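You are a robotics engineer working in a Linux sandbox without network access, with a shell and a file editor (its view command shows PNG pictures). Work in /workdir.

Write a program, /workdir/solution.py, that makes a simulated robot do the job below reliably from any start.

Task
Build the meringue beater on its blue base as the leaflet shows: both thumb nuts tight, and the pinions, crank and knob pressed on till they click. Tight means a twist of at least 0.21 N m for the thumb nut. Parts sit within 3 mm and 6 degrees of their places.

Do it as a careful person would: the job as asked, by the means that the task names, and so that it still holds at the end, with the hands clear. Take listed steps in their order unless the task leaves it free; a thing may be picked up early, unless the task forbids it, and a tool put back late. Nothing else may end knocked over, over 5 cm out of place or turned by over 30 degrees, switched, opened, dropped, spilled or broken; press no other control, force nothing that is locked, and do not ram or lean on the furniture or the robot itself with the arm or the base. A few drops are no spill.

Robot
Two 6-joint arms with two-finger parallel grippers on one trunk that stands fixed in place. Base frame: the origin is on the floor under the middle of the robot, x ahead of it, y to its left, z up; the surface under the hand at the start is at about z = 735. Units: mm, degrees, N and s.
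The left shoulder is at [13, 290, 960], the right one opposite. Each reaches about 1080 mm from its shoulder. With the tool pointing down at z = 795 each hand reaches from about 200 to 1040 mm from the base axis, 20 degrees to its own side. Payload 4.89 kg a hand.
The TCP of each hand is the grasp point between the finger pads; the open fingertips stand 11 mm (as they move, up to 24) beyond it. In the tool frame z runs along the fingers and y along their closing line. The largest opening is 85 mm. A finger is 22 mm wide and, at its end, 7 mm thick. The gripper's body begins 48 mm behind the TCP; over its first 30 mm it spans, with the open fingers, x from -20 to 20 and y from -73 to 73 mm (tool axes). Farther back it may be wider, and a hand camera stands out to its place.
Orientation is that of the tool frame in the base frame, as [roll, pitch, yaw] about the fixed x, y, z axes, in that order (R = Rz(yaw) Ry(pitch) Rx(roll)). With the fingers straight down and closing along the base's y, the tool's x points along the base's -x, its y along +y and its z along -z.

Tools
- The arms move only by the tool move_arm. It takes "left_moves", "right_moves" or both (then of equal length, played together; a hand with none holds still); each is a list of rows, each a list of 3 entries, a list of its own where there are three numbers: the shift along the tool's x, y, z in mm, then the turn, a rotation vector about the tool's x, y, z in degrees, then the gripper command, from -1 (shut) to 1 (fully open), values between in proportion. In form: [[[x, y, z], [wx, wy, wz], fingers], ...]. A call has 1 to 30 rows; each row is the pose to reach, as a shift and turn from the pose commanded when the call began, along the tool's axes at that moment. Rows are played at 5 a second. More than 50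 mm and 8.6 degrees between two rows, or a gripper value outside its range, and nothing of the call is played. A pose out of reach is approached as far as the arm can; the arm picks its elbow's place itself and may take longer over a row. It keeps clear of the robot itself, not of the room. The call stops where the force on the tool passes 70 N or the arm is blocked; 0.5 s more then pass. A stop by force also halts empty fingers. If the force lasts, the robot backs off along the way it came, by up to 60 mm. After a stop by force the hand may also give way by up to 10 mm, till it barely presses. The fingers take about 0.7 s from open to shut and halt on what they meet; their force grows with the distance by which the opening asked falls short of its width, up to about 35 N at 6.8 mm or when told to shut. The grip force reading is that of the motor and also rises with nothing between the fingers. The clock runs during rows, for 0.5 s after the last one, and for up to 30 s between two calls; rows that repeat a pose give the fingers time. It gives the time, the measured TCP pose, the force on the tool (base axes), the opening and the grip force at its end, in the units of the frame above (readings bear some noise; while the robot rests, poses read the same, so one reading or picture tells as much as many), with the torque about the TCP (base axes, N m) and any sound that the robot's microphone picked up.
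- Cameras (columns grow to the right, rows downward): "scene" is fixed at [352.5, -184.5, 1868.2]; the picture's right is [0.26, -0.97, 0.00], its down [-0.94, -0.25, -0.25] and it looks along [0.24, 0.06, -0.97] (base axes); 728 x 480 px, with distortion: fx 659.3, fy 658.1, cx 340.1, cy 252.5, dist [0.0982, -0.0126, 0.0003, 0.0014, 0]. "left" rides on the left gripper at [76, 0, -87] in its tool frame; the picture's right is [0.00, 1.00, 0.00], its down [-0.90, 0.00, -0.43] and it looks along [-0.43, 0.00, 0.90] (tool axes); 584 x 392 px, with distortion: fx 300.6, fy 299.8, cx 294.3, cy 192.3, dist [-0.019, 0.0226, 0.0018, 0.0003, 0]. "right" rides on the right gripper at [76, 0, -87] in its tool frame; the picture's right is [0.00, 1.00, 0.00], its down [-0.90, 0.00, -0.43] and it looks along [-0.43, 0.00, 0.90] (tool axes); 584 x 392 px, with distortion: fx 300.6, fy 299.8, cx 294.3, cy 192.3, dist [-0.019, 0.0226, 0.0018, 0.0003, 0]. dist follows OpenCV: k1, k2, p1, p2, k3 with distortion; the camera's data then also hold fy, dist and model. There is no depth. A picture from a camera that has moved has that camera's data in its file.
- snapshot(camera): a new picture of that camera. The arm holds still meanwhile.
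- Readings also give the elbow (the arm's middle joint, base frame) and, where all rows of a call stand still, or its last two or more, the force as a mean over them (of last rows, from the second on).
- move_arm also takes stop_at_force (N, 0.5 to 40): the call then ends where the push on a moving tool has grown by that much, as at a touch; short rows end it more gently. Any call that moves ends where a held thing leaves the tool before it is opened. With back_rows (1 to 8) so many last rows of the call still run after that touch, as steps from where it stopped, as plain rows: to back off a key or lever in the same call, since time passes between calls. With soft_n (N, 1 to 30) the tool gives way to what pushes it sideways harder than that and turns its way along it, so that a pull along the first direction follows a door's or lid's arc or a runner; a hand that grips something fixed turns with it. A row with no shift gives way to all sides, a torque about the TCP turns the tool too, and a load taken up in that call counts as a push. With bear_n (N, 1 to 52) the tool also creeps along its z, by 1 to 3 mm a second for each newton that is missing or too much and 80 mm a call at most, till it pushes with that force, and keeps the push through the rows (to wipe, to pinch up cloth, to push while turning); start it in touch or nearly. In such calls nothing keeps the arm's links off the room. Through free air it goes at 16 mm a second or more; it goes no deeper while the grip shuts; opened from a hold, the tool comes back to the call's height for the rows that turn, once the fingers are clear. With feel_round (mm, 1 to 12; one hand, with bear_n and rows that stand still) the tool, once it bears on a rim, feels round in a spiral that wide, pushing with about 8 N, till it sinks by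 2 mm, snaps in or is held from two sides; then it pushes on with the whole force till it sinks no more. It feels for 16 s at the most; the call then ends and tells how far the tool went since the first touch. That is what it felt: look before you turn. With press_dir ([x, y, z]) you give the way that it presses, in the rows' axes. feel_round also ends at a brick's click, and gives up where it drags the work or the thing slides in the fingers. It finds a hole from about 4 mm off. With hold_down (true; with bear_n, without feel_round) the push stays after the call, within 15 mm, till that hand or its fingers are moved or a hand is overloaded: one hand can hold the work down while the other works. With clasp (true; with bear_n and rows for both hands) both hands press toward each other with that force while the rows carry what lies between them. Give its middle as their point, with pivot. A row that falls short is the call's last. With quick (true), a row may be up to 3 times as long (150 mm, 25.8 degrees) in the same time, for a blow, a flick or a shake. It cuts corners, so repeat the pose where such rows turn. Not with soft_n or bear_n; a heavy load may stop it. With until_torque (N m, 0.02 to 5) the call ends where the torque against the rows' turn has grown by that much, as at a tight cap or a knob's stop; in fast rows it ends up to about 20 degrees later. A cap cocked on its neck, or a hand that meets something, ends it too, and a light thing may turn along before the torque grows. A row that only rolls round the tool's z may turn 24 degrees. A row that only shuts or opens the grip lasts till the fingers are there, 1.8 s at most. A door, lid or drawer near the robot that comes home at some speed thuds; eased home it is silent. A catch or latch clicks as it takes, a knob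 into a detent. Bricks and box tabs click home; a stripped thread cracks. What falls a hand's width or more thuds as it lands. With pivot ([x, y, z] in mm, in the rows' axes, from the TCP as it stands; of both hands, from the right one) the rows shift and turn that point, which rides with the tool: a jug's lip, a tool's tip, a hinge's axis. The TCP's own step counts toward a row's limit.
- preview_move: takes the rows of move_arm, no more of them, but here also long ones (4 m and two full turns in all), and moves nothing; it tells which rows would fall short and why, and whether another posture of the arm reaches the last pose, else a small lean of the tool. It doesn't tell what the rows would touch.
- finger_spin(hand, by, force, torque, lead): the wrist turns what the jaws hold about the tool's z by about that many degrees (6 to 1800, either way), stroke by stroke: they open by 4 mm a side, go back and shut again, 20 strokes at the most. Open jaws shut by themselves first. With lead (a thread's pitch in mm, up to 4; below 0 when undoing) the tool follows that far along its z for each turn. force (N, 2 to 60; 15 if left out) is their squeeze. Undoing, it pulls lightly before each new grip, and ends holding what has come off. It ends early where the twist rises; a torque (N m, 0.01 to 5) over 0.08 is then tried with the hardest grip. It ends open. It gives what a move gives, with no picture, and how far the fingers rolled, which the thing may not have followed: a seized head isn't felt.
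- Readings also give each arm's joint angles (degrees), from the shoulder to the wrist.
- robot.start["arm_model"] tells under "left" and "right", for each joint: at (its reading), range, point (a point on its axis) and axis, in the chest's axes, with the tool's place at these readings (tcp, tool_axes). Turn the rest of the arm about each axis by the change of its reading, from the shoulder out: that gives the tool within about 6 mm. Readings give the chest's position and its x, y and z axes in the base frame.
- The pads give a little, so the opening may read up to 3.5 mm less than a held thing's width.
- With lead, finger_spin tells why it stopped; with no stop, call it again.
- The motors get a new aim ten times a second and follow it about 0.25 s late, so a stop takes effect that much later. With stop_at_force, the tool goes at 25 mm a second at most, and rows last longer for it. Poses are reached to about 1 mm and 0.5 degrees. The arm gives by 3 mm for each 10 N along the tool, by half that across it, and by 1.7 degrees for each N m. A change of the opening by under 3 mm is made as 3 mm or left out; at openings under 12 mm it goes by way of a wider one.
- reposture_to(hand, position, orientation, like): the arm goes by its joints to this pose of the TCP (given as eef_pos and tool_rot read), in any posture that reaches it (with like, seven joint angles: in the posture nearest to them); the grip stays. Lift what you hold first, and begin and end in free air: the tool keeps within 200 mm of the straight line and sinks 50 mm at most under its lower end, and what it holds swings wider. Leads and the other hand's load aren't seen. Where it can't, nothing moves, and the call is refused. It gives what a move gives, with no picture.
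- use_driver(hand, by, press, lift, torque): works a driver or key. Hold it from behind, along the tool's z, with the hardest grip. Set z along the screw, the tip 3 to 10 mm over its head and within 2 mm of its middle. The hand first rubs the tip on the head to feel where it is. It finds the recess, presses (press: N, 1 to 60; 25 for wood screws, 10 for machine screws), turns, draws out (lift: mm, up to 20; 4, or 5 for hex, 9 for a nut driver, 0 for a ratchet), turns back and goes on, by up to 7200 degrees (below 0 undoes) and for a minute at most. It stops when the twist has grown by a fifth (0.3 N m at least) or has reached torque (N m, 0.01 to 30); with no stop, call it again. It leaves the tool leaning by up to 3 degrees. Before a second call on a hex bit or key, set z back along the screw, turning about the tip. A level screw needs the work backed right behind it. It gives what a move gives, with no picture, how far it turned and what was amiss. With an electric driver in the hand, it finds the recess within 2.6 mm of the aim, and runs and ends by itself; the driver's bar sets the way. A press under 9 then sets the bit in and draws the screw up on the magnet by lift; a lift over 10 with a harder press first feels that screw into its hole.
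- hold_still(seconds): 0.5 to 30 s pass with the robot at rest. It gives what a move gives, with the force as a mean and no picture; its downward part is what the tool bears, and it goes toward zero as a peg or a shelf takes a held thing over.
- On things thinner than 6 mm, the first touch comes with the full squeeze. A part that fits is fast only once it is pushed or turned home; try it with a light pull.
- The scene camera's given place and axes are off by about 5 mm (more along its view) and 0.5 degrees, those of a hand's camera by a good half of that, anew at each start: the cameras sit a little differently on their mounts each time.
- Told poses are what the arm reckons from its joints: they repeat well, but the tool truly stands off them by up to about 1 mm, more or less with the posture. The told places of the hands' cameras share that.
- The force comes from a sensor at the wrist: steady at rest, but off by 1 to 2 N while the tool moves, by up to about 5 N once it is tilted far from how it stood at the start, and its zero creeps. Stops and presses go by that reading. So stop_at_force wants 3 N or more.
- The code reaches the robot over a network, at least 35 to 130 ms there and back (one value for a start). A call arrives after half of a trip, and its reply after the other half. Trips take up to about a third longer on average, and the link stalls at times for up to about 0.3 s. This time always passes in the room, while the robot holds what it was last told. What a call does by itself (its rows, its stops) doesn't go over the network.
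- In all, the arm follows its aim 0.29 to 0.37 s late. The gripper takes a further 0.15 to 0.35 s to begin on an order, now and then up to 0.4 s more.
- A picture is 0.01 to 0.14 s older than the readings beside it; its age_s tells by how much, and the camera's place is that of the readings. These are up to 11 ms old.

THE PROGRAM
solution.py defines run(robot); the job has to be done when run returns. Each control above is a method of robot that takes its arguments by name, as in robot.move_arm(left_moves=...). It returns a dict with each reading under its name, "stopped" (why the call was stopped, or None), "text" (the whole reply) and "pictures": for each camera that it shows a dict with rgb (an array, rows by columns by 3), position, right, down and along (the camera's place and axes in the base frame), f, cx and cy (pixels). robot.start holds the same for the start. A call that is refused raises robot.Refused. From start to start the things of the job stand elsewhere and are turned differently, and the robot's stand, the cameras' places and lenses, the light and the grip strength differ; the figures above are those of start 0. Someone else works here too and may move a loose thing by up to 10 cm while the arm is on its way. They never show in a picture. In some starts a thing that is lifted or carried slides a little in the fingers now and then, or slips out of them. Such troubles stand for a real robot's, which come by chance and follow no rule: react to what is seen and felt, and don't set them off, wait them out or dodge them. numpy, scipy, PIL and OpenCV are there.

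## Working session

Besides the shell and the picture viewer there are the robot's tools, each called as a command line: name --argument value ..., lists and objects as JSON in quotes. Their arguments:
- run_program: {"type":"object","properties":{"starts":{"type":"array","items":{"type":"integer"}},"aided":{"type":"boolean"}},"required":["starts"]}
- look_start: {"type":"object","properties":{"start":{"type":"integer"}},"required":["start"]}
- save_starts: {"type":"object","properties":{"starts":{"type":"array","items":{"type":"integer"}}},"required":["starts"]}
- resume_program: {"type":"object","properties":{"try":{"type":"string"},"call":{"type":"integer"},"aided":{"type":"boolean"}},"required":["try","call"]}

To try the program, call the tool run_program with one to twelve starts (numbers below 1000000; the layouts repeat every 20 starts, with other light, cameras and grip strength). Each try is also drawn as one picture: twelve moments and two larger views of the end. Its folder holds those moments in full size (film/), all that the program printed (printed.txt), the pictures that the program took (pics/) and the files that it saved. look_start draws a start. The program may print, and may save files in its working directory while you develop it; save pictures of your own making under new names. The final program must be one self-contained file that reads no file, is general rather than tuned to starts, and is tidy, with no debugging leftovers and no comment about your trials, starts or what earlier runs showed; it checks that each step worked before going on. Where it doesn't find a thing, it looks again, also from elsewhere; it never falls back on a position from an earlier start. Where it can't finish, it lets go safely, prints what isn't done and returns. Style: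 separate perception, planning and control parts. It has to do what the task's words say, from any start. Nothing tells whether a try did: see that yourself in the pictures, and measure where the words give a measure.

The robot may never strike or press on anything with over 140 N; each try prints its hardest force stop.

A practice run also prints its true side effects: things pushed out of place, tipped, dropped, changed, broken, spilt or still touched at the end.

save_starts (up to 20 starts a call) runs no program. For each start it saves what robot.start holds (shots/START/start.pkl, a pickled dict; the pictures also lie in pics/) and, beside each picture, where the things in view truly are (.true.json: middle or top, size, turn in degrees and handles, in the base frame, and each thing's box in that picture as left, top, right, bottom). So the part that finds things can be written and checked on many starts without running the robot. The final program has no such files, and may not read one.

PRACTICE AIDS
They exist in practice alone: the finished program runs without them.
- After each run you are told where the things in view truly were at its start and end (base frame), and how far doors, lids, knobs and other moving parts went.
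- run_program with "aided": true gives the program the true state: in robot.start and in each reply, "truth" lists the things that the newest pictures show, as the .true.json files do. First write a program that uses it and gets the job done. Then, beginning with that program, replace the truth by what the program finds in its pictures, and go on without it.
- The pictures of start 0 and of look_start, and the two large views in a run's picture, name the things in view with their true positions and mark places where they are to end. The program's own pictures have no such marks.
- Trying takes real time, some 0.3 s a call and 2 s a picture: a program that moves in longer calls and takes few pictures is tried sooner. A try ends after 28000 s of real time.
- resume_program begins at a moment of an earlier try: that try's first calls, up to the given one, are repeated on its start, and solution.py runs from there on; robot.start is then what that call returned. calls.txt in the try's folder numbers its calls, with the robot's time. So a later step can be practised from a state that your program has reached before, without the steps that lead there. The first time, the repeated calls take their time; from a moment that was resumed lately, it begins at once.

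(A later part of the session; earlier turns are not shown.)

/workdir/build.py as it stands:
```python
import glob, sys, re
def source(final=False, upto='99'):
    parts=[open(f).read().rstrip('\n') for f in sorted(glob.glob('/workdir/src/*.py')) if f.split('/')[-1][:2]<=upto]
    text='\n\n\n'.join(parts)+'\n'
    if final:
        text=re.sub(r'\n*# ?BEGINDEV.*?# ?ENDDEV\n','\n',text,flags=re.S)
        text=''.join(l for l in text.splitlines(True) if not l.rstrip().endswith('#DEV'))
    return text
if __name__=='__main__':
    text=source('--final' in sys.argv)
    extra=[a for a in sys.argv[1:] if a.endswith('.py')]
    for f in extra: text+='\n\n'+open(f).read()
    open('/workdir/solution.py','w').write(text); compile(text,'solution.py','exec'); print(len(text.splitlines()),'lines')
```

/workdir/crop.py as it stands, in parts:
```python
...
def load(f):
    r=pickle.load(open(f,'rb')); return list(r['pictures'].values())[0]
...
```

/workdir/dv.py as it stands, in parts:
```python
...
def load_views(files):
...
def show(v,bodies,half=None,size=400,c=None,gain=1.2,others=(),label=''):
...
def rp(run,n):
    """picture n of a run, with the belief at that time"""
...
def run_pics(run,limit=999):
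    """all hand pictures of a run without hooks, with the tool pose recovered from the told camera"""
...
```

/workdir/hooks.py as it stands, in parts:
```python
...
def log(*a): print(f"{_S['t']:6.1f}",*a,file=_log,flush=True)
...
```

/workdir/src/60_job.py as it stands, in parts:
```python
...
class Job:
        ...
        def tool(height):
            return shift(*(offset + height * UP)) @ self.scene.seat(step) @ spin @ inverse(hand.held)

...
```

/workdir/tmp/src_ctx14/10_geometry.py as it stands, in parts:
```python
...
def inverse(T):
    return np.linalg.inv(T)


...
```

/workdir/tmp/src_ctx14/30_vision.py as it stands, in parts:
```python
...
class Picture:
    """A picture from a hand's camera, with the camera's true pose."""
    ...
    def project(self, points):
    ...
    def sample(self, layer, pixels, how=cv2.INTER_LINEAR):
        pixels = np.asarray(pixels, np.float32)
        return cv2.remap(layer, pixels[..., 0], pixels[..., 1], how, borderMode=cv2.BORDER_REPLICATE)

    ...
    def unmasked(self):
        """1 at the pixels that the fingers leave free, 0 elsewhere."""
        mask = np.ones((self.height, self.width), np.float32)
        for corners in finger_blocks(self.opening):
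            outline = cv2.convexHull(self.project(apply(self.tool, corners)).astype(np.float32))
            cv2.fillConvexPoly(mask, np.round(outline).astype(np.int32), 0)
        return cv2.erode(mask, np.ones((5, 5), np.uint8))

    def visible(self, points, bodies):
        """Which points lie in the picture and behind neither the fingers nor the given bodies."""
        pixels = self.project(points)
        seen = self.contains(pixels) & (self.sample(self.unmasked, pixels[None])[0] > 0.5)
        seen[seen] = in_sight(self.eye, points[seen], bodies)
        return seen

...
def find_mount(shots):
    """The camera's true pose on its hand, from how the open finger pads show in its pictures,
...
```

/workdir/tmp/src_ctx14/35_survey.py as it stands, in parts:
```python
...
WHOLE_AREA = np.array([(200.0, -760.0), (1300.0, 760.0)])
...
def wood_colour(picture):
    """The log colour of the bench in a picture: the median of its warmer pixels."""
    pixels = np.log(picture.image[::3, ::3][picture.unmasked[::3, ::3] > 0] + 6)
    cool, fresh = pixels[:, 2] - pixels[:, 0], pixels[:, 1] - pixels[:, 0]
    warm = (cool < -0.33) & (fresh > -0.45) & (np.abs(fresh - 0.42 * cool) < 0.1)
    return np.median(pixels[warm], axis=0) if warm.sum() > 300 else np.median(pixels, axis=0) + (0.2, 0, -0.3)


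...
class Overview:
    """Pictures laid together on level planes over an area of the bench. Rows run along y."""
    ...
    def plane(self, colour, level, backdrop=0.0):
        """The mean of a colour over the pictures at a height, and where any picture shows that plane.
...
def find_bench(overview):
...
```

run_program --starts '[305,308,311,312,313,314,315,318]' --aided true

```text
start 305: the program ran to its end; ended at 1392 s after 482 calls; force stops 0; side effects: none; picture: runs/042_start305/film.png
truly, at the start (base frame, mm): beater base middle [806.0, -86.0, 829.0], turned -83.0 degrees; beater jar middle [647.0, 317.0, 791.0], turned 111.0 degrees; jar seal middle [835.0, 111.0, 741.0], turned -99.0 degrees; gear deck middle [888.0, -359.0, 752.0], turned -84.0 degrees; beater whisk middle [710.0, 170.0, 805.0], turned -161.0 degrees; beater whisk middle [878.0, 35.0, 759.0], turned 52.0 degrees; red drive gear middle [516.0, -167.0, 763.0], turned 131.0 degrees; gear bridge middle [781.0, -340.0, 754.0], turned -90.0 degrees; brass pinion middle [694.0, -72.0, 743.0], turned -25.0 degrees; brass pinion middle [607.0, -138.0, 743.0], turned 130.0 degrees; thumb nut middle [648.0, -388.0, 743.0], turned 168.0 degrees; thumb nut middle [580.0, -39.0, 743.0], turned 38.0 degrees; beater crank middle [575.0, -287.0, 744.0], turned 88.0 degrees; wooden crank knob middle [670.0, 92.0, 746.0], turned 74.0 degrees; whisk rack middle [835.0, 255.0, 800.0], turned -90.0 degrees; gear block middle [687.0, -275.0, 744.0], turned -90.0 degrees
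truly, at the end (base frame, mm): beater base middle [806.0, -86.0, 829.0], turned -83.0 degrees; beater jar middle [807.0, -86.0, 806.0], turned 73.0 degrees; jar seal middle [807.0, -86.0, 860.0], turned 134.0 degrees; gear deck middle [806.0, -86.0, 884.0], turned -83.0 degrees; beater whisk middle [792.0, -66.0, 829.0], turned -169.0 degrees; beater whisk middle [797.0, -108.0, 829.0], turned 44.0 degrees; red drive gear middle [826.0, -84.0, 897.0], turned 128.0 degrees; gear bridge middle [818.0, -84.0, 904.0], turned -83.0 degrees; brass pinion middle [797.0, -108.0, 891.0], turned 25.0 degrees; brass pinion middle [792.0, -66.0, 891.0], turned 161.0 degrees; thumb nut middle [795.0, -4.0, 915.0], turned -155.0 degrees; thumb nut middle [817.0, -167.0, 915.0], turned 62.0 degrees; beater crank middle [830.0, -107.0, 924.0], turned -81.0 degrees; wooden crank knob middle [834.0, -132.0, 936.0], turned -173.0 degrees
The beater is built.
sim 1392s cpu 144s pics 122

start 308: the program ran to its end; ended at 1433 s after 499 calls; force stops 0; side effects: none; picture: runs/042_start308/film.png
truly, at the start (base frame, mm): beater base middle [820.0, -95.0, 829.0], turned -92.0 degrees; beater jar middle [546.0, 107.0, 791.0], turned 22.0 degrees; jar seal middle [873.0, 111.0, 741.0], turned -91.0 degrees; gear deck middle [890.0, -335.0, 752.0], turned -90.0 degrees; beater whisk middle [877.0, 112.0, 805.0], turned 58.0 degrees; beater whisk middle [769.0, 57.0, 805.0], turned 30.0 degrees; red drive gear middle [613.0, -119.0, 763.0], turned -94.0 degrees; gear bridge middle [778.0, -359.0, 754.0], turned -87.0 degrees; brass pinion middle [740.0, 127.0, 743.0], turned -106.0 degrees; brass pinion middle [929.0, -198.0, 743.0], turned -66.0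 degrees; thumb nut middle [622.0, 8.0, 743.0], turned -78.0 degrees; thumb nut middle [695.0, -352.0, 743.0], turned -87.0 degrees; beater crank middle [550.0, -404.0, 744.0], turned 9.0 degrees; wooden crank knob middle [928.0, -46.0, 746.0], turned 8.0 degrees; gear block middle [687.0, -275.0, 744.0], turned -90.0 degrees; bridge rest middle [773.0, -359.0, 743.0], turned -87.0 degrees
truly, at the end (base frame, mm): beater base middle [820.0, -95.0, 829.0], turned -92.0 degrees; beater jar middle [821.0, -94.0, 806.0], turned 16.0 degrees; jar seal middle [821.0, -94.0, 860.0], turned 45.0 degrees; gear deck middle [821.0, -95.0, 884.0], turned -92.0 degrees; beater whisk middle [808.0, -115.0, 829.0], turned -4.0 degrees; beater whisk middle [810.0, -74.0, 829.0], turned 62.0 degrees; red drive gear middle [841.0, -96.0, 897.0], turned -108.0 degrees; gear bridge middle [832.0, -95.0, 904.0], turned -92.0 degrees; brass pinion middle [810.0, -74.0, 891.0], turned -172.0 degrees; brass pinion middle [808.0, -115.0, 891.0], turned -45.0 degrees; thumb nut middle [823.0, -13.0, 915.0], turned -111.0 degrees; thumb nut middle [818.0, -177.0, 915.0], turned 44.0 degrees; beater crank middle [840.0, -119.0, 924.0], turned -92.0 degrees; wooden crank knob middle [839.0, -144.0, 937.0], turned 175.0 degrees
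The beater is built.
sim 1433s cpu 155s pics 124

start 311: the program ran to its end; ended at 1815 s after 725 calls; force stops 0; side effects: beater crank on the floor; picture: runs/042_start311/film.png
truly, at the start (base frame, mm): beater base middle [878.0, -100.0, 829.0], turned -87.0 degrees; beater jar middle [635.0, -132.0, 791.0], turned -174.0 degrees; jar seal middle [942.0, 100.0, 741.0], turned -171.0 degrees; gear deck middle [942.0, -329.0, 752.0], turned -97.0 degrees; beater whisk middle [787.0, 216.0, 753.0], turned 112.0 degrees; beater whisk middle [798.0, 286.0, 805.0], turned -138.0 degrees; red drive gear middle [637.0, -1.0, 763.0], turned -57.0 degrees; gear bridge middle [831.0, -340.0, 754.0], turned -90.0 degrees; brass pinion middle [639.0, 148.0, 743.0], turned 159.0 degrees; brass pinion middle [992.0, -145.0, 743.0], turned -116.0 degrees; thumb nut middle [763.0, 92.0, 743.0], turned -98.0 degrees; thumb nut middle [690.0, 87.0, 743.0], turned 24.0 degrees; beater crank middle [724.0, -364.0, 744.0], turned -45.0 degrees; wooden crank knob middle [843.0, 61.0, 746.0], turned -91.0 degrees; gear block middle [737.0, -275.0, 744.0], turned -90.0 degrees; bridge rest middle [825.0, -340.0, 743.0], turned -90.0 degrees
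truly, at the end (base frame, mm): beater base middle [848.0, -105.0, 829.0], turned -88.0 degrees; beater jar middle [849.0, -105.0, 806.0], turned -157.0 degrees; jar seal middle [849.0, -105.0, 860.0], turned 159.0 degrees; gear deck middle [848.0, -105.0, 884.0], turned -88.0 degrees; beater whisk middle [838.0, -127.0, 829.0], turned 7.0 degrees; beater whisk middle [836.0, -85.0, 829.0], turned -150.0 degrees; red drive gear middle [869.0, -104.0, 897.0], turned -88.0 degrees; gear bridge middle [860.0, -105.0, 904.0], turned -88.0 degrees; brass pinion middle [836.0, -85.0, 891.0], turned -144.0 degrees; brass pinion middle [838.0, -127.0, 891.0], turned 133.0 degrees; thumb nut middle [851.0, -187.0, 915.0], turned -28.0 degrees; thumb nut middle [845.0, -24.0, 915.0], turned 39.0 degrees; wooden crank knob middle [841.0, 61.0, 746.0], turned -139.0 degrees
Trouble: the crank is not where it was.
Trouble: the crank is not where it was.
Trouble: the crank cannot be found or taken.
Trouble: the crank cannot be found or taken.
Trouble: the crank cannot be found or taken.
Trouble: the crank cannot be found or taken.
Trouble: the crank cannot be found or taken.
Trouble: the crank cannot be found or taken.
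Trouble: the crank cannot be found or taken.
Trouble: the crank cannot be found or taken.
Trouble: the crank cannot be found or taken.
Trouble: the crank cannot be found or taken.
Trouble: the crank cannot be found or taken.
Trouble: the crank cannot be found or taken.
Gave up: the crank cannot be found or taken.
Not done: crank, knob.
sim 1815s cpu 239s pics 214

start 312: the program ran to its end; ended at 1488 s after 510 calls; force stops 0; side effects: none; picture: runs/042_start312/film.png
truly, at the start (base frame, mm): beater base middle [682.0, -56.0, 829.0], turned -87.0 degrees; beater jar middle [468.0, 53.0, 791.0], turned 98.0 degrees; jar seal middle [744.0, 152.0, 741.0], turned -102.0 degrees; gear deck middle [738.0, -295.0, 752.0], turned -94.0 degrees; beater whisk middle [464.0, 276.0, 805.0], turned -80.0 degrees; beater whisk middle [667.0, 191.0, 805.0], turned 107.0 degrees; red drive gear middle [401.0, -252.0, 763.0], turned -173.0 degrees; gear bridge middle [615.0, -290.0, 754.0], turned -93.0 degrees; brass pinion middle [788.0, -82.0, 743.0], turned -123.0 degrees; brass pinion middle [512.0, -83.0, 743.0], turned 50.0 degrees; thumb nut middle [559.0, 54.0, 743.0], turned -89.0 degrees; thumb nut middle [380.0, -92.0, 743.0], turned 124.0 degrees; beater crank middle [478.0, -317.0, 744.0], turned 7.0 degrees; wooden crank knob middle [484.0, 402.0, 746.0], turned 22.0 degrees; bridge rest middle [609.0, -290.0, 743.0], turned -93.0 degrees; gear block middle [537.0, -225.0, 744.0], turned -90.0 degrees
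truly, at the end (base frame, mm): beater base middle [682.0, -56.0, 829.0], turned -87.0 degrees; beater jar middle [682.0, -56.0, 806.0], turned 84.0 degrees; jar seal middle [681.0, -56.0, 860.0], turned 175.0 degrees; gear deck middle [681.0, -55.0, 884.0], turned -87.0 degrees; beater whisk middle [669.0, -35.0, 829.0], turned -70.0 degrees; beater whisk middle [670.0, -76.0, 829.0], turned 99.0 degrees; red drive gear middle [702.0, -55.0, 897.0], turned -116.0 degrees; gear bridge middle [693.0, -55.0, 904.0], turned -87.0 degrees; brass pinion middle [670.0, -76.0, 891.0], turned 178.0 degrees; brass pinion middle [669.0, -35.0, 891.0], turned 103.0 degrees; thumb nut middle [686.0, -137.0, 915.0], turned 8.0 degrees; thumb nut middle [677.0, 26.0, 915.0], turned 71.0 degrees; beater crank middle [703.0, -79.0, 924.0], turned -87.0 degrees; wooden crank knob middle [705.0, -104.0, 936.0], turned 166.0 degrees
Trouble: the knob cannot be taken that way.
The beater is built.
sim 1488s cpu 164s pics 122

start 313: the program ran to its end; ended at 2119 s after 723 calls; force stops 0; side effects: none; picture: runs/042_start313/film.png
truly, at the start (base frame, mm): beater base middle [844.0, -87.0, 829.0], turned 174.0 degrees; beater jar middle [716.0, 113.0, 791.0], turned 116.0 degrees; jar seal middle [895.0, 135.0, 741.0], turned -87.0 degrees; gear deck middle [890.0, -285.0, 752.0], turned -90.0 degrees; beater whisk middle [612.0, 213.0, 805.0], turned 105.0 degrees; beater whisk middle [881.0, 88.0, 752.0], turned -24.0 degrees; red drive gear middle [746.0, -486.0, 763.0], turned 152.0 degrees; gear bridge middle [770.0, -297.0, 754.0], turned -82.0 degrees; brass pinion middle [909.0, 44.0, 743.0], turned 84.0 degrees; brass pinion middle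 [639.0, -89.0, 743.0], turned -144.0 degrees; thumb nut middle [663.0, -28.0, 743.0], turned -23.0 degrees; thumb nut middle [652.0, -301.0, 743.0], turned 151.0 degrees; beater crank middle [533.0, -125.0, 744.0], turned -104.0 degrees; wooden crank knob middle [714.0, 340.0, 746.0], turned -16.0 degrees; gear block middle [687.0, -225.0, 744.0], turned -90.0 degrees; bridge rest middle [765.0, -297.0, 743.0], turned -82.0 degrees
truly, at the end (base frame, mm): beater base middle [800.0, -93.0, 829.0], turned 180.0 degrees; beater jar middle [801.0, -93.0, 806.0], turned 125.0 degrees; jar seal middle [801.0, -92.0, 860.0], turned -159.0 degrees; gear deck middle [800.0, -93.0, 884.0], turned 180.0 degrees; beater whisk middle [822.0, -81.0, 829.0], turned 165.0 degrees; beater whisk middle [780.0, -81.0, 829.0], turned 144.0 degrees; red drive gear middle [800.0, -113.0, 897.0], turned 165.0 degrees; gear bridge middle [800.0, -104.0, 904.0], turned 180.0 degrees; brass pinion middle [780.0, -81.0, 891.0], turned 58.0 degrees; brass pinion middle [822.0, -81.0, 891.0], turned -157.0 degrees; thumb nut middle [718.0, -92.0, 915.0], turned -38.0 degrees; thumb nut middle [882.0, -93.0, 915.0], turned 140.0 degrees; beater crank middle [776.0, -113.0, 924.0], turned 180.0 degrees; wooden crank knob middle [751.0, -113.0, 937.0], turned 90.0 degrees
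Trouble: the whisk slipped out of the fingers.
Trouble: the whisk cannot be taken that way.
Trouble: the pinion slipped out of the fingers.
Trouble: the pinion has moved.
Trouble: the pinion slipped out of the fingers.
The beater is built.
sim 2119s cpu 375s pics 181

start 314: the program ran to its end; ended at 1508 s after 541 calls; force stops 0; side effects: none; picture: runs/042_start314/film.png
truly, at the start (base frame, mm): beater base middle [577.0, -109.0, 829.0], turned 162.0 degrees; beater jar middle [631.0, 69.0, 791.0], turned -100.0 degrees; jar seal middle [784.0, 74.0, 741.0], turned -72.0 degrees; gear deck middle [791.0, -269.0, 752.0], turned -95.0 degrees; beater whisk middle [751.0, 28.0, 755.0], turned 166.0 degrees; beater whisk middle [528.0, 154.0, 805.0], turned 73.0 degrees; red drive gear middle [674.0, -501.0, 763.0], turned 167.0 degrees; gear bridge middle [681.0, -331.0, 754.0], turned -93.0 degrees; brass pinion middle [786.0, -36.0, 743.0], turned 14.0 degrees; brass pinion middle [472.0, -341.0, 743.0], turned 158.0 degrees; thumb nut middle [516.0, -235.0, 743.0], turned -4.0 degrees; thumb nut middle [520.0, 61.0, 743.0], turned -176.0 degrees; beater crank middle [538.0, -350.0, 744.0], turned 179.0 degrees; wooden crank knob middle [706.0, 377.0, 746.0], turned 144.0 degrees; bridge rest middle [676.0, -331.0, 743.0], turned -93.0 degrees; gear block middle [587.0, -275.0, 744.0], turned -90.0 degrees
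truly, at the end (base frame, mm): beater base middle [577.0, -109.0, 829.0], turned 162.0 degrees; beater jar middle [578.0, -110.0, 806.0], turned -106.0 degrees; jar seal middle [578.0, -110.0, 860.0], turned -100.0 degrees; gear deck middle [577.0, -109.0, 884.0], turned 162.0 degrees; beater whisk middle [562.0, -92.0, 829.0], turned -34.0 degrees; beater whisk middle [601.0, -105.0, 829.0], turned 79.0 degrees; red drive gear middle [571.0, -129.0, 897.0], turned -110.0 degrees; gear bridge middle [574.0, -121.0, 904.0], turned 162.0 degrees; brass pinion middle [601.0, -105.0, 891.0], turned -10.0 degrees; brass pinion middle [562.0, -92.0, 891.0], turned 177.0 degrees; thumb nut middle [499.0, -84.0, 915.0], turned -51.0 degrees; thumb nut middle [655.0, -135.0, 915.0], turned -178.0 degrees; beater crank middle [548.0, -121.0, 924.0], turned 161.0 degrees; wooden crank knob middle [524.0, -113.0, 937.0], turned 132.0 degrees
The beater is built.
sim 1508s cpu 155s pics 126

start 315: the program ran to its end; ended at 1896 s after 638 calls; force stops 0; side effects: none; picture: runs/042_start315/film.png
truly, at the start (base frame, mm): beater base middle [769.0, -30.0, 829.0], turned -94.0 degrees; beater jar middle [649.0, 157.0, 791.0], turned 174.0 degrees; jar seal middle [783.0, 155.0, 741.0], turned -92.0 degrees; gear deck middle [839.0, -299.0, 752.0], turned -90.0 degrees; beater whisk middle [766.0, 136.0, 805.0], turned -105.0 degrees; beater whisk middle [644.0, 351.0, 805.0], turned -155.0 degrees; red drive gear middle [650.0, -96.0, 763.0], turned -8.0 degrees; gear bridge middle [734.0, -278.0, 754.0], turned -90.0 degrees; brass pinion middle [709.0, 268.0, 743.0], turned 145.0 degrees; brass pinion middle [437.0, 118.0, 743.0],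 turned -90.0 degrees; thumb nut middle [662.0, -283.0, 743.0], turned -26.0 degrees; thumb nut middle [515.0, 157.0, 743.0], turned 127.0 degrees; beater crank middle [604.0, -384.0, 744.0], turned -129.0 degrees; wooden crank knob middle [660.0, -29.0, 746.0], turned 96.0 degrees; bridge rest middle [728.0, -278.0, 743.0], turned -90.0 degrees; gear block middle [637.0, -225.0, 744.0], turned -90.0 degrees
truly, at the end (base frame, mm): beater base middle [769.0, -30.0, 829.0], turned -94.0 degrees; beater jar middle [768.0, -30.0, 806.0], turned 157.0 degrees; jar seal middle [769.0, -37.0, 861.0], turned 43.0 degrees; gear deck middle [769.0, -30.0, 884.0], turned -94.0 degrees; beater whisk middle [759.0, -8.0, 829.0], turned -109.0 degrees; beater whisk middle [755.0, -50.0, 829.0], turned 81.0 degrees; red drive gear middle [789.0, -31.0, 897.0], turned 11.0 degrees; gear bridge middle [781.0, -30.0, 904.0], turned -94.0 degrees; brass pinion middle [759.0, -8.0, 891.0], turned 103.0 degrees; brass pinion middle [755.0, -50.0, 891.0], turned 58.0 degrees; thumb nut middle [763.0, -111.0, 915.0], turned 91.0 degrees; thumb nut middle [775.0, 52.0, 915.0], turned 81.0 degrees; beater crank middle [788.0, -54.0, 924.0], turned -93.0 degrees; wooden crank knob middle [786.0, -79.0, 938.0], turned -142.0 degrees
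Trouble: the whisk slipped out of the fingers.
Trouble: the pinion slipped out of the fingers.
Trouble: the pinion slipped out of the fingers.
Trouble: the pinion slipped out of the fingers.
The beater is built.
sim 1896s cpu 314s pics 160

start 318: the program ran to its end; ended at 1603 s after 589 calls; force stops 0; side effects: none; picture: runs/042_start318/film.png
truly, at the start (base frame, mm): beater base middle [850.0, -40.0, 829.0], turned -100.0 degrees; beater jar middle [710.0, 199.0, 791.0], turned 101.0 degrees; jar seal middle [846.0, 160.0, 741.0], turned -87.0 degrees; gear deck middle [880.0, -294.0, 752.0], turned -91.0 degrees; beater whisk middle [604.0, 161.0, 805.0], turned 77.0 degrees; beater whisk middle [691.0, 325.0, 805.0], turned -45.0 degrees; red drive gear middle [584.0, -9.0, 763.0], turned -175.0 degrees; gear bridge middle [781.0, -290.0, 754.0], turned -90.0 degrees; brass pinion middle [691.0, -113.0, 743.0], turned -98.0 degrees; brass pinion middle [586.0, -325.0, 743.0], turned -105.0 degrees; thumb nut middle [576.0, -180.0, 743.0], turned -67.0 degrees; thumb nut middle [570.0, -265.0, 743.0], turned 178.0 degrees; beater crank middle [798.0, -490.0, 744.0], turned -28.0 degrees; wooden crank knob middle [656.0, 54.0, 746.0], turned 5.0 degrees; gear block middle [687.0, -225.0, 744.0], turned -90.0 degrees; bridge rest middle [775.0, -290.0, 743.0], turned -90.0 degrees
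truly, at the end (base frame, mm): beater base middle [829.0, -44.0, 829.0], turned -100.0 degrees; beater jar middle [829.0, -44.0, 806.0], turned -25.0 degrees; jar seal middle [829.0, -44.0, 860.0], turned -152.0 degrees; gear deck middle [829.0, -43.0, 884.0], turned -100.0 degrees; beater whisk middle [821.0, -20.0, 829.0], turned 143.0 degrees; beater whisk middle [814.0, -62.0, 829.0], turned -31.0 degrees; red drive gear middle [849.0, -48.0, 897.0], turned 137.0 degrees; gear bridge middle [840.0, -46.0, 904.0], turned -101.0 degrees; brass pinion middle [814.0, -62.0, 891.0], turned -41.0 degrees; brass pinion middle [821.0, -20.0, 891.0], turned -26.0 degrees; thumb nut middle [844.0, 37.0, 915.0], turned -71.0 degrees; thumb nut middle [815.0, -124.0, 915.0], turned -122.0 degrees; beater crank middle [843.0, -71.0, 923.0], turned -103.0 degrees; wooden crank knob middle [837.0, -97.0, 936.0], turned -88.0 degrees
Trouble: the deck slipped out of the fingers.
Trouble: the deck has moved.
Trouble: the crank slipped out of the fingers.
The beater is built.
sim 1603s cpu 175s pics 146
```

```bash
cd /workdir; cp tmp/final_c.py solution.py; grep -n -A45 -m1 "CARRY crank" runs/042_start311/log.txt | cut -c1-210 | head -c 7000; echo ======; sed -n '/CARRY jar/,/seated deck/p' runs/042_start315/log.txt | cut -c1-210 | head -c 9000
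```

```text
200:1285.0 CARRY crank R lean 70 cost 19 from [ 724.3 -363.5] to [420.  -60.    3.7] h180.0 t22.0
201-1302.4    p115 detect crank 1.32/0.54@725,-364t90 1.00/0.33@730,-358t0 0.88/0.27@729,-369t90
202-1307.7    p116 refit [ 0.  -0.1  0.1] [ 0. -0.  0.] [ 717.5 -338.2   10.2] h-45.2 t90.0
203-1314.3    shut 20.0
204-1314.3   took crank lean 70 r [ 697.8 -358.2  763.9] w20.0 F[-2.3  1.8  1.7] load [ 717.6 -338.3   10.3] h-45.2 t90.0
205-1327.3   let go r [420.5 -66.7 768.6] w20.0 F[-1.4  1.1  2.5] load [420.7 -59.8   0.8] h179.9 t21.9
206-1329.0    HEARD thud
207-1332.4 CARRY crank R lean 0 cost 6 from [397. -60.] to seat
208-1342.5    p119 detect crank 0.67/0.27@232,-10t0 0.52/0.13@414,-164t90 0.46/0.09@269,-133t90
209-1342.5    p119 detect crank 0.35/0.07@417,-148t0 0.35/0.06@424,-131t90 0.33/0.04@426,-123t90
210-1351.5    p121 detect crank 0.40/0.10@423,-154t0 0.38/0.09@424,-126t0 0.38/0.08@420,27t0
211-1351.5    p121 detect crank 0.40/0.10@425,-146t0 0.39/0.10@432,-24t90 0.36/0.08@424,-116t0
212-1351.5 TROUBLE the crank is not where it was
213-1351.5 recover
214-1365.1 mount left [ 75.7  -1.1 -84.3] 1.0
215-1380.6 mount right [ 75.5  -0.5 -87.6] 0.98
216-1380.6    p127 detect crank 0.78/0.32@418,-373t90 0.65/0.18@420,-375t0 0.54/0.02@386,390t90
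217-1394.9    p129 detect crank 0.87/0.28@414,-516t90 0.85/0.19@419,-541t0 0.76/0.29@413,-505t90
218-1394.9 CARRY crank R lean 0 cost 29 from [ 413.5 -515.6] to [397. -47.  10.] h-0.0 t90.0
219-1413.5    p131 detect crank 0.65/0.07@401,-636t90 0.63/0.06@396,-642t0 0.62/0.06@401,-643t0
220-1413.5    p131 detect crank 0.52/0.20@431,-516t90 0.48/0.16@421,-535t0 0.43/0.12@420,-559t0
221-1422.4    p133 detect crank 0.38/0.14@435,-367t90 0.38/0.14@436,-612t90 0.35/0.11@435,-649t90
222-1422.4    p133 detect crank 0.35/0.13@418,-571t90 0.30/0.08@436,-448t90 0.28/0.03@427,-520t90
223-1422.4 TROUBLE the crank is not where it was
224-1422.4 recover
225-1436.1 mount left [ 75.7  -1.1 -84.3] 1.0
226-1449.2 mount right [ 75.5  -0.5 -87.6] 0.98
227-1449.2    p139 detect crank 
228-1449.2 TROUBLE the crank cannot be found or taken
229-1449.2 recover
230-1465.1 mount left [ 75.7  -1.1 -84.3] 1.0
231-1476.6 mount right [ 75.5  -0.5 -87.6] 0.98
232-1476.6    p145 detect crank 0.63/0.02@245,-537t90 0.53/0.01@253,-496t90
233-1476.6 TROUBLE the crank cannot be found or taken
234-1476.6 recover
235-1494.7 mount left [ 75.7  -1.1 -84.3] 1.0
236-1506.2 mount right [ 75.5  -0.5 -87.6] 0.98
237-1506.2    p151 detect crank 0.75/0.30@416,-378t90 0.53/-0.00@388,388t90 0.51/0.02@387,402t0
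238-1520.3    p153 detect crank 0.75/0.31@413,-503t90 0.75/0.24@420,-545t0 0.74/0.27@418,-521t90
239-1520.3    p153 detect crank 0.52/0.18@421,-390t90 0.50/0.16@420,-369t90 0.45/0.09@424,-382t0
240-1520.3 TROUBLE the crank cannot be found or taken
241-1520.3 recover
242-1531.9 mount left [ 75.7  -1.1 -84.3] 1.0
243-1545.0 mount right [ 75.5  -0.5 -87.6] 0.98
244-1545.0    p159 detect crank 
245-1545.0 TROUBLE the crank cannot be found or taken
======
  93.5 CARRY jar L lean 0 cost 2 from [647.9 157.3] to seat
 112.2    p11 detect jar 0.87/0.48@649,158t0
 117.0    p12 refit [-0.2 -0.1 -0.1] [-0.1 -0.1 -1.5] [649.2 157.6  -0.2] h-2.5 t0.1
 124.1    shut 4.1
 124.1   took jar lean 0 l [605.2 136.7 844.9] w4.1 F[-1.   1.   2.6] load [649.1 157.4  -0.3] h-4.1 t0.2
 130.6    p13 in hand [ 1.2 -0.7 -0. ] [ 0.1  0.  -0. ] sup 0.47
 130.6    p13 seat True [-0.1  0.7 -0.3] base [768.1 -29.3  -0.8] h-94.3 t0.1 
 139.6    p14 in hand [-0.  -0.2  2.3] [0. 0. 0.] sup 0.51
 139.6    p14 seat True [ 0.3 -0.2  0.1] base [768.5 -29.5  -0.7] h-94.3 t0.1 
 143.1    touch short 4.9 l [722.2 -39.5 862.7] w4.1 F[-0.8 -0.1 -1.5] load [768.7 -29.8  15.3] h-19.4 t0.1
 143.1   let go l [722.2 -39.5 862.7] w4.1 F[-0.8 -0.1 -1.5] load [768.7 -29.8  15.3] h-19.4 t0.1
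 148.2   p15 seated jar True [ 0.4 -0.5  0.9] tilt 0.2 yaw 75.2 sup 0.49 col 1.00 | true z 806 tilt 0
 148.2 CARRY whisk L lean 42 cost 23 from [765.5 135.9] to [560.  -69.9  13.4] h90.0 t86.7
 163.0    p17 detect whisk 1.72/0.80@766,136t0 0.39/0.07@748,232t0 0.37/0.13@790,-6t0
 169.8    p18 refit [ 0.   0.1 -0.1] [ 0.1 -0.  -1.3] [766.1 136.1  -0.1] h-1.8 t0.0
 177.2    shut 8.1
 177.2   took whisk lean 42 l [751.8 141.  883.3] w8.1 F[-2.4  3.7  1.6] load [766.2 136.3  -0.2] h-3.1 t0.1
 191.4    touch short 2.1 l [560.9  76.9 771.1] w8.1 F[1.8 0.6 3.1] load [561.7 -70.4  12.5] h168.5 t86.8
 191.4   let go l [560.9  76.9 771.1] w8.1 F[1.8 0.6 3.1] load [561.7 -70.4  12.5] h168.5 t86.8
 196.6 CARRY seal L lean 0 cost 10 from [781.8 154.7] to seat
 210.5    p21 detect seal 1.83/0.89@783,155t0
 218.7    p22 refit [-0.1 -0.1 -0.2] [ 0.1 -0.1 -1.1] [782.6 155.5  -0.4] h-1.1 t0.1
 225.9    shut 8.9
 225.9   took seal lean 0 l [829.  140.7 761.9] w8.9 F[-0.8 -0.2  1.4] load [782.5 155.4  -0.6] h-2.2 t0.1
 237.9    p23 in hand [-0.6  0.3 -3.3] [ 0. -0.  0.] sup 0.70
 237.9    p23 seat True [ 0.1 -0.8 -0.2] base [768.6 -29.9  -0.9] h-94.1 t0.1 host [ 0.9  0.6 15.5] h75.2 t0.3
 242.1    p24 seat True [-0.3  0.4 -0.3] base [768.8 -29.8  -1.2] h-94.1 t0.0 host [ 1.   0.7 15.4] h75.2 t0.6
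 245.1    touch short 11.5 l [746.9  13.4 885.4] w8.9 F[-0.6  0.8  1. ] load [768.3 -29.9 126.3] h130.9 t0.0
 245.1   let go l [746.9  13.4 885.4] w8.9 F[-0.6  0.8  1. ] load [768.3 -29.9 126.3] h130.9 t0.0
 250.5   p25 seated seal True [ 0.2 -0.8  6.7] tilt 1.4 yaw -135.1 sup 0.82 col 0.53 | true z 866 tilt 2
 250.5 BED seal
 263.7    p26 seat True [0.3 0.3 0.7] base [769.1 -29.5  -0.5] h-94.2 t0.1 host [ 1.   0.7 15.4] h75.2 t0.6
 270.1    touch short 10.5 r [769.7 -30.8 881.9] w85.3 F[0.3 0.9 1.4]
 272.1    bear 30 {} r [769.7 -30.3 876.4] w85.6 F[-2.6 -0.3 29.3] 
 274.0    bear 30 {} r [769.8 -30.3 876.4] w85.6 F[-2.8 -0.3 29.6] 
 277.6   p27 seated seal True [ 0.9 -0.8  3.9] tilt 1.3 yaw -135.5 sup 0.59 col 0.60 | true z 860 tilt 0
 285.5   p29 seated seal True [ 1.1 -0.6 -0.5] tilt 0.2 yaw -135.5 sup 0.88 col 0.55 | true z 860 tilt 0
 285.5 CARRY deck R lean 0 cost 2 from [ 838.3 -299.8] to seat
 294.7    p31 detect deck 1.74/0.86@839,-299t0 1.09/0.49@839,-299t0
 301.2    p32 refit [ 0.1 -0.1 -0.1] [-0.1  0.1  0. ] [ 839.  -299.5   -0.4] h-90.1 t0.0
 308.1    shut 14.3
 308.1   took deck lean 0 r [ 827.1 -299.7  760.1] w14.3 F[-0.6  0.2  0. ] load [ 839.1 -299.6   -0.5] h-90.1 t0.2
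 316.6    p33 seat True [ 0.1 -0.1  0.2] base [768.9 -29.9  -0.2] h-94.1 t0.0 
 318.8    p34 seat True [ 0.  -0.1 -0.1] base [768.9 -30.   -0.3] h-94.1 t0.0 
 328.2    FELL SHORT 4.2 r [757.5 -28.7 892.4] w14.3 F[1.9 1.7 3.5] load [769.6 -29.6 131.8] h-94.3 t0.1
 330.1    bear 17 {} r [757.4 -29.6 889.8] w14.3 F[-3.2 -2.2 14.7] load [769.5 -30.3 129.2] h-94.2 t0.4 
 332.0    bear 17 {} r [757.3 -29.6 889.7] w14.3 F[-1.2 -2.9 15.9] load [769.5 -30.3 129.2] h-94.2 t0.5 
 332.0   let go r [757.3 -29.6 889.7] w14.3 F[-1.2 -2.9 15.9] load [769.5 -30.3 129.2] h-94.2 t0.5
 338.4   p35 seated deck True [ 0.4 -0.3 -0.3] tilt 0.4 yaw -0.0 sup 0.72 col 0.69 | true z 884 tilt 0
```

```bash
cd /workdir && for s in 305 308 312 313 314 315 318; do echo == $s; grep -E "ANGLE|TWIST" runs/042_start$s/log.txt | cut -c1-170; done | head -c 9000
```

```text
== 305
1231.0 ANGLE 0.7 [(' base', [806.0, -86.0, 829.0], -83.0, 0), ('crank', [829.0, -107.0, 924.0], -82.0, 1), (' knob', [670.0, 92.0, 746.0], 74.0, 80)]
1344.2 TWIST 5 r [826.1 -83.5 936.4] w35.8 F[ 0.5  1.  -0.2]
1354.2 ANGLE -5.9 [(' base', [806.0, -86.0, 829.0], -83.0, 0), ('crank', [828.0, -107.0, 924.0], -87.0, 2), (' knob', [829.0, -133.0, 937.0], -179.0, 2)]
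1371.6 TWIST -5.9 r [826.6 -84.1 937.1] w35.8 F[ 0.2  0.5 -0.2]
1383.5 ANGLE 1.4 [(' base', [806.0, -86.0, 829.0], -83.0, 0), ('crank', [830.0, -107.0, 924.0], -81.0, 2), (' knob', [834.0, -132.0, 936.0], -173.0, 2)]
== 308
1288.6 ANGLE 0.5 [(' base', [820.0, -95.0, 829.0], -92.0, 0), ('crank', [840.0, -119.0, 924.0], -91.0, 1), (' knob', [524.0, -199.0, 746.0], 33.0, 80)]
1382.9 TWIST 5 r [840.5 -95.3 936. ] w36.0 F[0.9 0.1 2.1]
1394.8 ANGLE -3.5 [(' base', [820.0, -95.0, 829.0], -92.0, 0), ('crank', [839.0, -119.0, 924.0], -96.0, 1), (' knob', [836.0, -144.0, 937.0], 172.0, 1)]
1414.6 TWIST -3.5 r [840.4 -95.5 935.8] w36.0 F[1.2 0.  2.6]
1426.6 ANGLE 0.4 [(' base', [820.0, -95.0, 829.0], -92.0, 0), ('crank', [840.0, -119.0, 924.0], -92.0, 1), (' knob', [839.0, -144.0, 937.0], 175.0, 1)]
== 312
1223.1 ANGLE -0.3 [(' base', [682.0, -56.0, 829.0], -87.0, 0), ('crank', [702.0, -78.0, 924.0], -87.0, 1), (' knob', [484.0, 402.0, 746.0], 22.0, 80)]
1426.2 TWIST 5 r [701.2 -54.7 937.5] w36.0 F[0.5 0.2 0. ]
1444.8 ANGLE -5.0 [(' base', [682.0, -56.0, 829.0], -87.0, 0), ('crank', [701.0, -78.0, 924.0], -92.0, 2), (' knob', [700.0, -104.0, 936.0], 161.0, 2)]
1470.1 TWIST -5.0 r [700.8 -54.7 936.5] w36.0 F[ 0.2  0.  -0.1]
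1482.2 ANGLE 0.4 [(' base', [682.0, -56.0, 829.0], -87.0, 0), ('crank', [703.0, -79.0, 924.0], -87.0, 2), (' knob', [705.0, -104.0, 936.0], 166.0, 2)]
== 313
1931.0 ANGLE -0.2 [(' base', [800.0, -93.0, 829.0], 180.0, 0), ('crank', [778.0, -112.0, 924.0], 180.0, 0), (' knob', [714.0, 340.0, 746.0], -16.0, 80)]
2046.5 TWIST -5 r [ 799.9 -112.1  936.9] w36.0 F[-0.5  0.   0.4]
2067.0 ANGLE 2.1 [(' base', [800.0, -93.0, 829.0], 180.0, 0), ('crank', [776.0, -113.0, 924.0], -177.0, 2), (' knob', [751.0, -115.0, 937.0], 93.0, 2)]
2094.6 TWIST 2.1 r [ 800.1 -112.6  936.6] w36.0 F[-0.2  0.   0.8]
2110.6 ANGLE 0.6 [(' base', [800.0, -93.0, 829.0], 180.0, 0), ('crank', [776.0, -113.0, 924.0], 180.0, 2), (' knob', [751.0, -113.0, 937.0], 90.0, 2)]
== 314
1284.7 ANGLE 0.1 [(' base', [577.0, -109.0, 829.0], 162.0, 0), ('crank', [549.0, -121.0, 924.0], 163.0, 1), (' knob', [706.0, 377.0, 746.0], 144.0, 80)]
1437.7 TWIST 5 r [ 570.  -129.3  937.4] w36.0 F[-0.7 -0.4 -0.5]
1464.9 ANGLE -4.4 [(' base', [577.0, -109.0, 829.0], 162.0, 0), ('crank', [549.0, -119.0, 924.0], 157.0, 2), (' knob', [526.0, -109.0, 937.0], 127.0, 2)]
1484.6 TWIST -4.4 r [ 569.5 -129.5  936.6] w36.0 F[ 0.3  0.5 -0.1]
1501.8 ANGLE -0.2 [(' base', [577.0, -109.0, 829.0], 162.0, 0), ('crank', [548.0, -121.0, 924.0], 161.0, 2), (' knob', [524.0, -113.0, 937.0], 132.0, 2)]
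== 315
1758.9 ANGLE 0.4 [(' base', [769.0, -30.0, 829.0], -94.0, 0), ('crank', [788.0, -54.0, 924.0], -94.0, 0), (' knob', [500.0, -139.0, 753.0], -105.0, 0)]
1834.1 TWIST 5 r [788.9 -31.4 936.3] w35.9 F[ 1.5  0.9 -0.2]
1852.5 ANGLE -5.2 [(' base', [769.0, -30.0, 829.0], -94.0, 0), ('crank', [786.0, -54.0, 924.0], -98.0, 1), (' knob', [782.0, -79.0, 937.0], -147.0, 1)]
1877.8 TWIST -5.2 r [788.7 -30.7 934.9] w35.9 F[ 0.9  0.7 -1. ]
1889.8 ANGLE 0.9 [(' base', [769.0, -30.0, 829.0], -94.0, 0), ('crank', [788.0, -54.0, 924.0], -93.0, 1), (' knob', [786.0, -79.0, 938.0], -142.0, 1)]
== 318
1406.3 ANGLE 0.6 [(' base', [829.0, -44.0, 829.0], -100.0, 0), ('crank', [844.0, -71.0, 924.0], -100.0, 3), (' knob', [656.0, 54.0, 746.0], 5.0, 80)]
1503.5 TWIST -5 r [847.6 -47.8 936. ] w35.9 F[1.1 1.1 0.1]
1530.4 ANGLE 8.3 [(' base', [829.0, -44.0, 829.0], -100.0, 0), ('crank', [846.0, -72.0, 923.0], -95.0, 3), (' knob', [843.0, -97.0, 936.0], -81.0, 3)]
1548.4 TWIST 8.3 r [845.3 -48.4 937. ] w35.9 F[ 0.7 -0.1 -0.1]
1563.7 ANGLE -4.9 [(' base', [829.0, -44.0, 829.0], -100.0, 0), ('crank', [841.0, -71.0, 923.0], -108.0, 3), (' knob', [833.0, -95.0, 936.0], -93.0, 3)]
1583.6 TWIST -4.9 r [847.7 -47.  936.2] w35.9 F[1.  0.1 0.2]
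1596.6 ANGLE -4.2 [(' base', [829.0, -44.0, 829.0], -100.0, 0), ('crank', [843.0, -71.0, 923.0], -103.0, 3), (' knob', [837.0, -97.0, 936.0], -88.0, 3)]
```

```bash
cd /workdir; cat > c1.py <<'E'
from dv import *
V=[rp('042_start311',n) for n in range(6)]
m={h:rp('042_start311',n).camera for h,n in ()}
v=rp('042_start311',116); print(v.scene.bench)
ov=Overview(V,*WHOLE_AREA); f,seen=ov.plane('foreign',0)
print(find_bench(ov))
im=np.dstack([f,f,np.maximum(f,~seen*0.5)]); a=cv2.resize((im*255).astype(np.uint8),(596,800))
ims=[show(v,[],None,266) for v in V]
g=np.vstack([np.hstack([ims[k],ims[k+3]]) for k in (2,1,0)])
cv2.imwrite('tmp/a.png',np.hstack([g,a[:g.shape[0]]]))
import pickle
last=None
for f in sorted(glob.glob('runs/042_start315/p*.pkl')):
    r=pickle.load(open(f,'rb')); t=[(t['centre'],t['tilt']) for t in r['truth'] or [] if 'seal' in t['name']]
    if t and t!=last: print(f[-8:-4],r['t'],t); last=t
E
python3 c1.py | head -c 3000
```

```text
Bench(low=array([ 223., -677.]), high=array([1235.,  747.]))
Bench(low=array([ 225., -681.]), high=array([1243.,  751.]))
p000 5.2 [([783.0, 155.0, 741.0], 0)]
p023 237.9 [([771.0, -30.0, 947.0], 2)]
p024 242.1 [([770.0, -31.0, 874.0], 2)]
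p025 250.5 [([770.0, -31.0, 866.0], 2)]
p027 277.6 [([770.0, -31.0, 860.0], 0)]
p035 338.4 [([770.0, -35.0, 860.0], 0)]
p123 1383.7 [([770.0, -35.0, 861.0], 0)]
p129 1453.9 [([769.0, -36.0, 861.0], 0)]
p131 1637.0 [([769.0, -37.0, 861.0], 0)]
```

View /workdir/tmp/a.png

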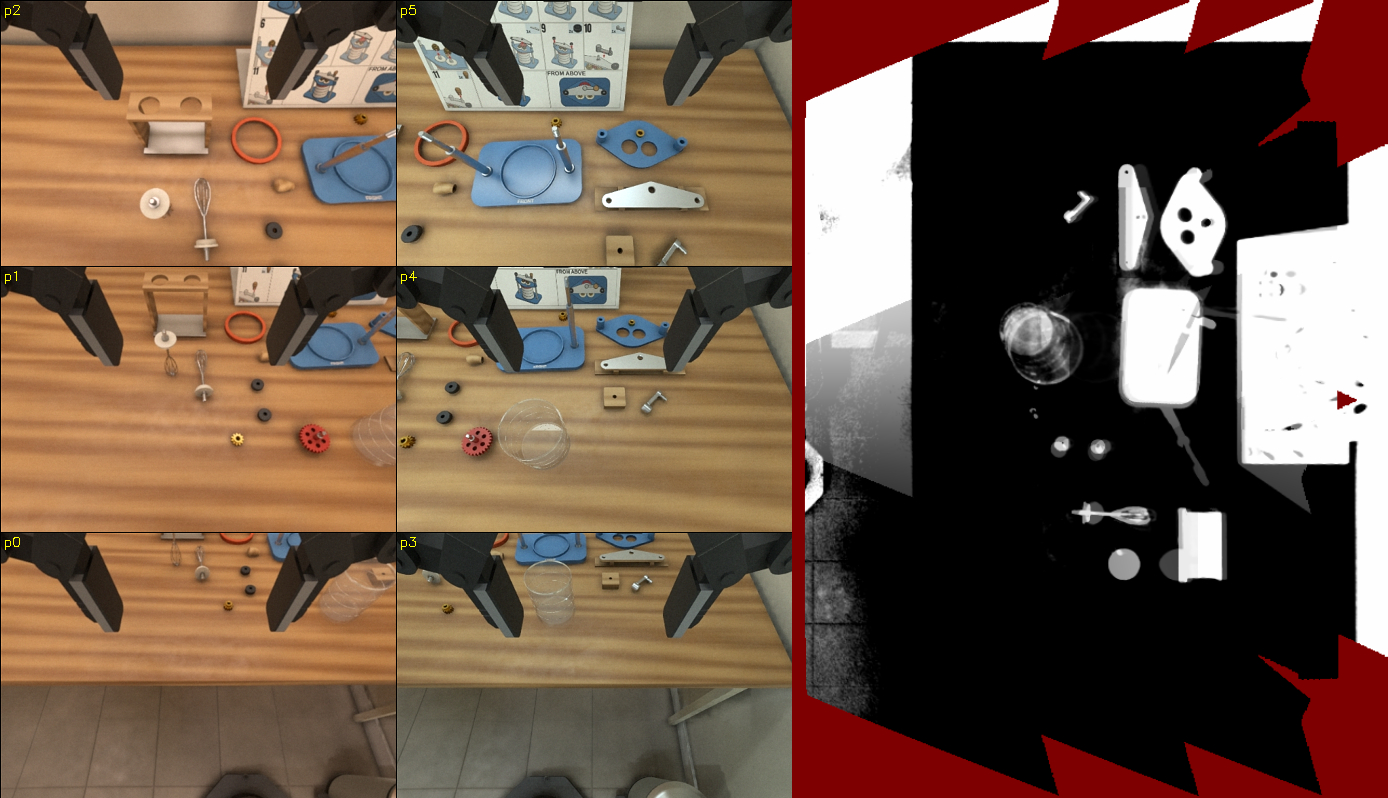

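```bash
cd /workdir && nproc && free -g | head -2 && cat > c2.py <<'E'
from dv import *
import sys
from multiprocessing import Pool
def survey_of(d):
    name=d.split('/')[-1]
    try:
        if os.path.exists(d+'/p005.pkl'):
            V=[rp(name,n) for n in range(6)]
            M={h:find_mount([v.data for v in V if v.hand==h])[0] for h in ('left','right')}
            V=[Picture(v.data,v.tool,M[v.hand],v.opening) for v in V]
        elif os.path.exists(d+'/left0.pkl'): V=load_views([f'{d}/{h}{k}.pkl' for h in ('left','right') for k in range(3)])
        else: V=run_pics(name,6)
        if len(V)<6 or abs(V[0].tool[0,3]-350)>60 or abs(V[5].tool[1,3]+230)>20: return None
        return name,[(v.data,v.tool,inverse(v.tool)@v.camera,v.opening) for v in V]
    except Exception as e: return None
if __name__=='__main__':
    ds=[d for d in sorted(glob.glob('runs/*')) if int(d[5:8])>=11]
    seen={}
    for d in ds: seen[d.split('start')[1]]=d
    with Pool(3) as p: R=[r for r in p.map(survey_of,list(seen.values())) if r]
    pickle.dump(R,open('tmp/surveys.pkl','wb')); print(len(R))
E
time python3 c2.py; cat > c3.py <<'E'
from dv import *
from multiprocessing import Pool
R=pickle.load(open('tmp/surveys.pkl','rb'))
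def f(i):
    name,S=R[i]; V=[Picture(*s) for s in S]; b=find_bench(Overview(V,*WHOLE_AREA)); return int(name.split('start')[1]),np.r_[b.low,b.high].astype(int)
with Pool(3) as p: out=p.map(f,range(len(R)))
for L in range(20):
    rows=[(s,b) for s,b in out if s%20==L]; med=np.median([b for s,b in rows],0)
    print(L,len(rows),med,[(s,b.tolist()) for s,b in rows if np.abs(b-med).max()>20])
E
time python3 c3.py
```

```text
2
               total        used        free      shared  buff/cache   available
Mem:               3           0           3           0           0           3
117
0 8 [ 273. -628. 1035.  752.] [(220, [235, -629, 1035, 749]), (260, [235, -627, 1035, 755]), (300, [237, -627, 1035, 741])]
1 7 [ 331. -677. 1133.  749.] []
2 5 [ 377. -629. 1183.  747.] []
3 7 [ 269. -627. 1035.  747.] [(223, [235, -627, 1037, 747]), (263, [237, -629, 1037, 747]), (303, [235, -627, 1035, 733])]
4 6 [ 253. -629. 1035.  759.] [(204, [275, -629, 1035, 759])]
5 7 [ 377. -677. 1183.  755.] []
6 7 [ 333. -629. 1135.  755.] []
7 6 [ 332. -678. 1134.  754.] []
8 5 [ 377. -677. 1183.  749.] []
9 7 [ 331. -629. 1133.  749.] []
10 5 [ 237. -629. 1035.  743.] [(110, [275, -627, 1035, 759])]
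11 8 [ 424. -677. 1233.  747.] [(311, [223, -677, 1235, 747])]
12 6 [ 253. -628. 1035.  746.] [(112, [275, -629, 1035, 741]), (132, [277, -629, 1033, 737])]
13 5 [ 377. -629. 1183.  747.] []
14 5 [ 285. -677. 1085.  753.] []
15 5 [ 331. -629. 1133.  745.] []
16 4 [ 332. -677. 1133.  754.] []
17 4 [ 285. -628. 1085.  751.] []
18 6 [ 376. -628. 1185.  759.] []
19 4 [ 253. -628. 1035.  753.] []
real	0m43.794s
user	1m10.666s
sys	0m14.127s

real	0m9.224s
user	0m17.163s
sys	0m0.402s
```

```bash
cd /workdir && cat > c4.py <<'E'
from dv import *
R=pickle.load(open('tmp/surveys.pkl','rb'))
def parts(picture):
    pixels = np.log(picture.image[::3, ::3][picture.unmasked[::3, ::3] > 0] + 6)
    cool, fresh = pixels[:, 2] - pixels[:, 0], pixels[:, 1] - pixels[:, 0]
    warm = (cool < -0.33) & (fresh > -0.45) & (np.abs(fresh - 0.42 * cool) < 0.1)
    return pixels,cool,fresh,warm
rows=[]
for name,S in R:
    V=[Picture(*s) for s in S]; b=find_bench(Overview(V,*WHOLE_AREA)); front=b.high[0]-800
    for k in (0,3):
        v=V[k]; y=np.linspace(-150,150,40)+v.tool[1,3]
        def col(xs):
            P=np.array([(x,yy,735) for x in xs for yy in y]); ok=v.visible(P,[]); px=np.log(v.sample(v.image,v.project(P)[None])[0][ok]+6)
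            return np.median(px,0) if len(px)>20 else np.full(3,np.nan)
        w=col(np.linspace(front+15,front+90,10)); fl=col(np.linspace(front-90,front-25,10)); wc=wood_colour(v)
        p,c,f,warm=parts(v)
        rows.append((name,k,w[2]-w[0],w[1]-w[0],w[1]-w[0]-0.42*(w[2]-w[0]),fl[2]-fl[0],fl[1]-fl[0],fl[1]-w[1],wc[2]-wc[0],warm.mean()))
A=np.array([r[2:] for r in rows])
print('wood cool,fresh,resid, floor cool,fresh,dgreen, est cool, warm share')
for q in (0,2,10,50,90,98,100): print(q,np.nanpercentile(A,q,0))
print('floor-wood',np.nanpercentile(A[:,3]-A[:,0],[0,2,10,50,100]),'floor-est',np.nanpercentile(A[:,3]-A[:,6],[0,2,10,50,100]))
for i in np.argsort(-np.abs(A[:,6]-A[:,0]))[:8]: print(rows[i][:2],A[i])
E
python3 c4.py
```

```text
wood cool,fresh,resid, floor cool,fresh,dgreen, est cool, warm share
0 [-0.81 -0.37 -0.04 -0.47 -0.23 -0.71 -0.79  0.43]
2 [-0.76 -0.33 -0.03 -0.37 -0.18 -0.54 -0.73  0.44]
10 [-0.71 -0.3  -0.02 -0.31 -0.14 -0.42 -0.7   0.52]
50 [-0.61 -0.26  0.   -0.22 -0.09 -0.27 -0.62  0.71]
90 [-0.53 -0.21  0.02 -0.13 -0.04 -0.1  -0.54  0.89]
98 [-0.47 -0.18  0.03 -0.1  -0.03  0.32 -0.51  0.92]
100 [-0.41 -0.14  0.05 -0.05 -0.01  0.46 -0.45  0.97]
floor-wood [0.22 0.25 0.29 0.38 0.63] floor-est [0.09 0.31 0.34 0.4  0.61]
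('042_start311', 0) [-0.72 -0.34 -0.04 -0.47 -0.23 -0.48 -0.56  0.97]
('028_start206', 0) [-0.46 -0.14  0.05 -0.22 -0.1  -0.44 -0.6   0.61]
('030_start225', 0) [-0.53 -0.21  0.02 -0.29 -0.09 -0.52 -0.61  0.61]
('032_start251', 0) [-0.47 -0.21 -0.01 -0.25 -0.11 -0.48 -0.55  0.48]
('029_start211', 0) [-0.53 -0.24 -0.01 -0.28 -0.14 -0.56 -0.61  0.49]
('017_start11', 0) [-0.45 -0.2  -0.01 -0.22 -0.1  -0.46 -0.52  0.55]
('034_start271', 0) [-0.41 -0.18 -0.   -0.11 -0.04 -0.36 -0.48  0.47]
('037_start281', 3) [-0.78 -0.34 -0.02 -0.39 -0.18 -0.27 -0.71  0.9 ]
```

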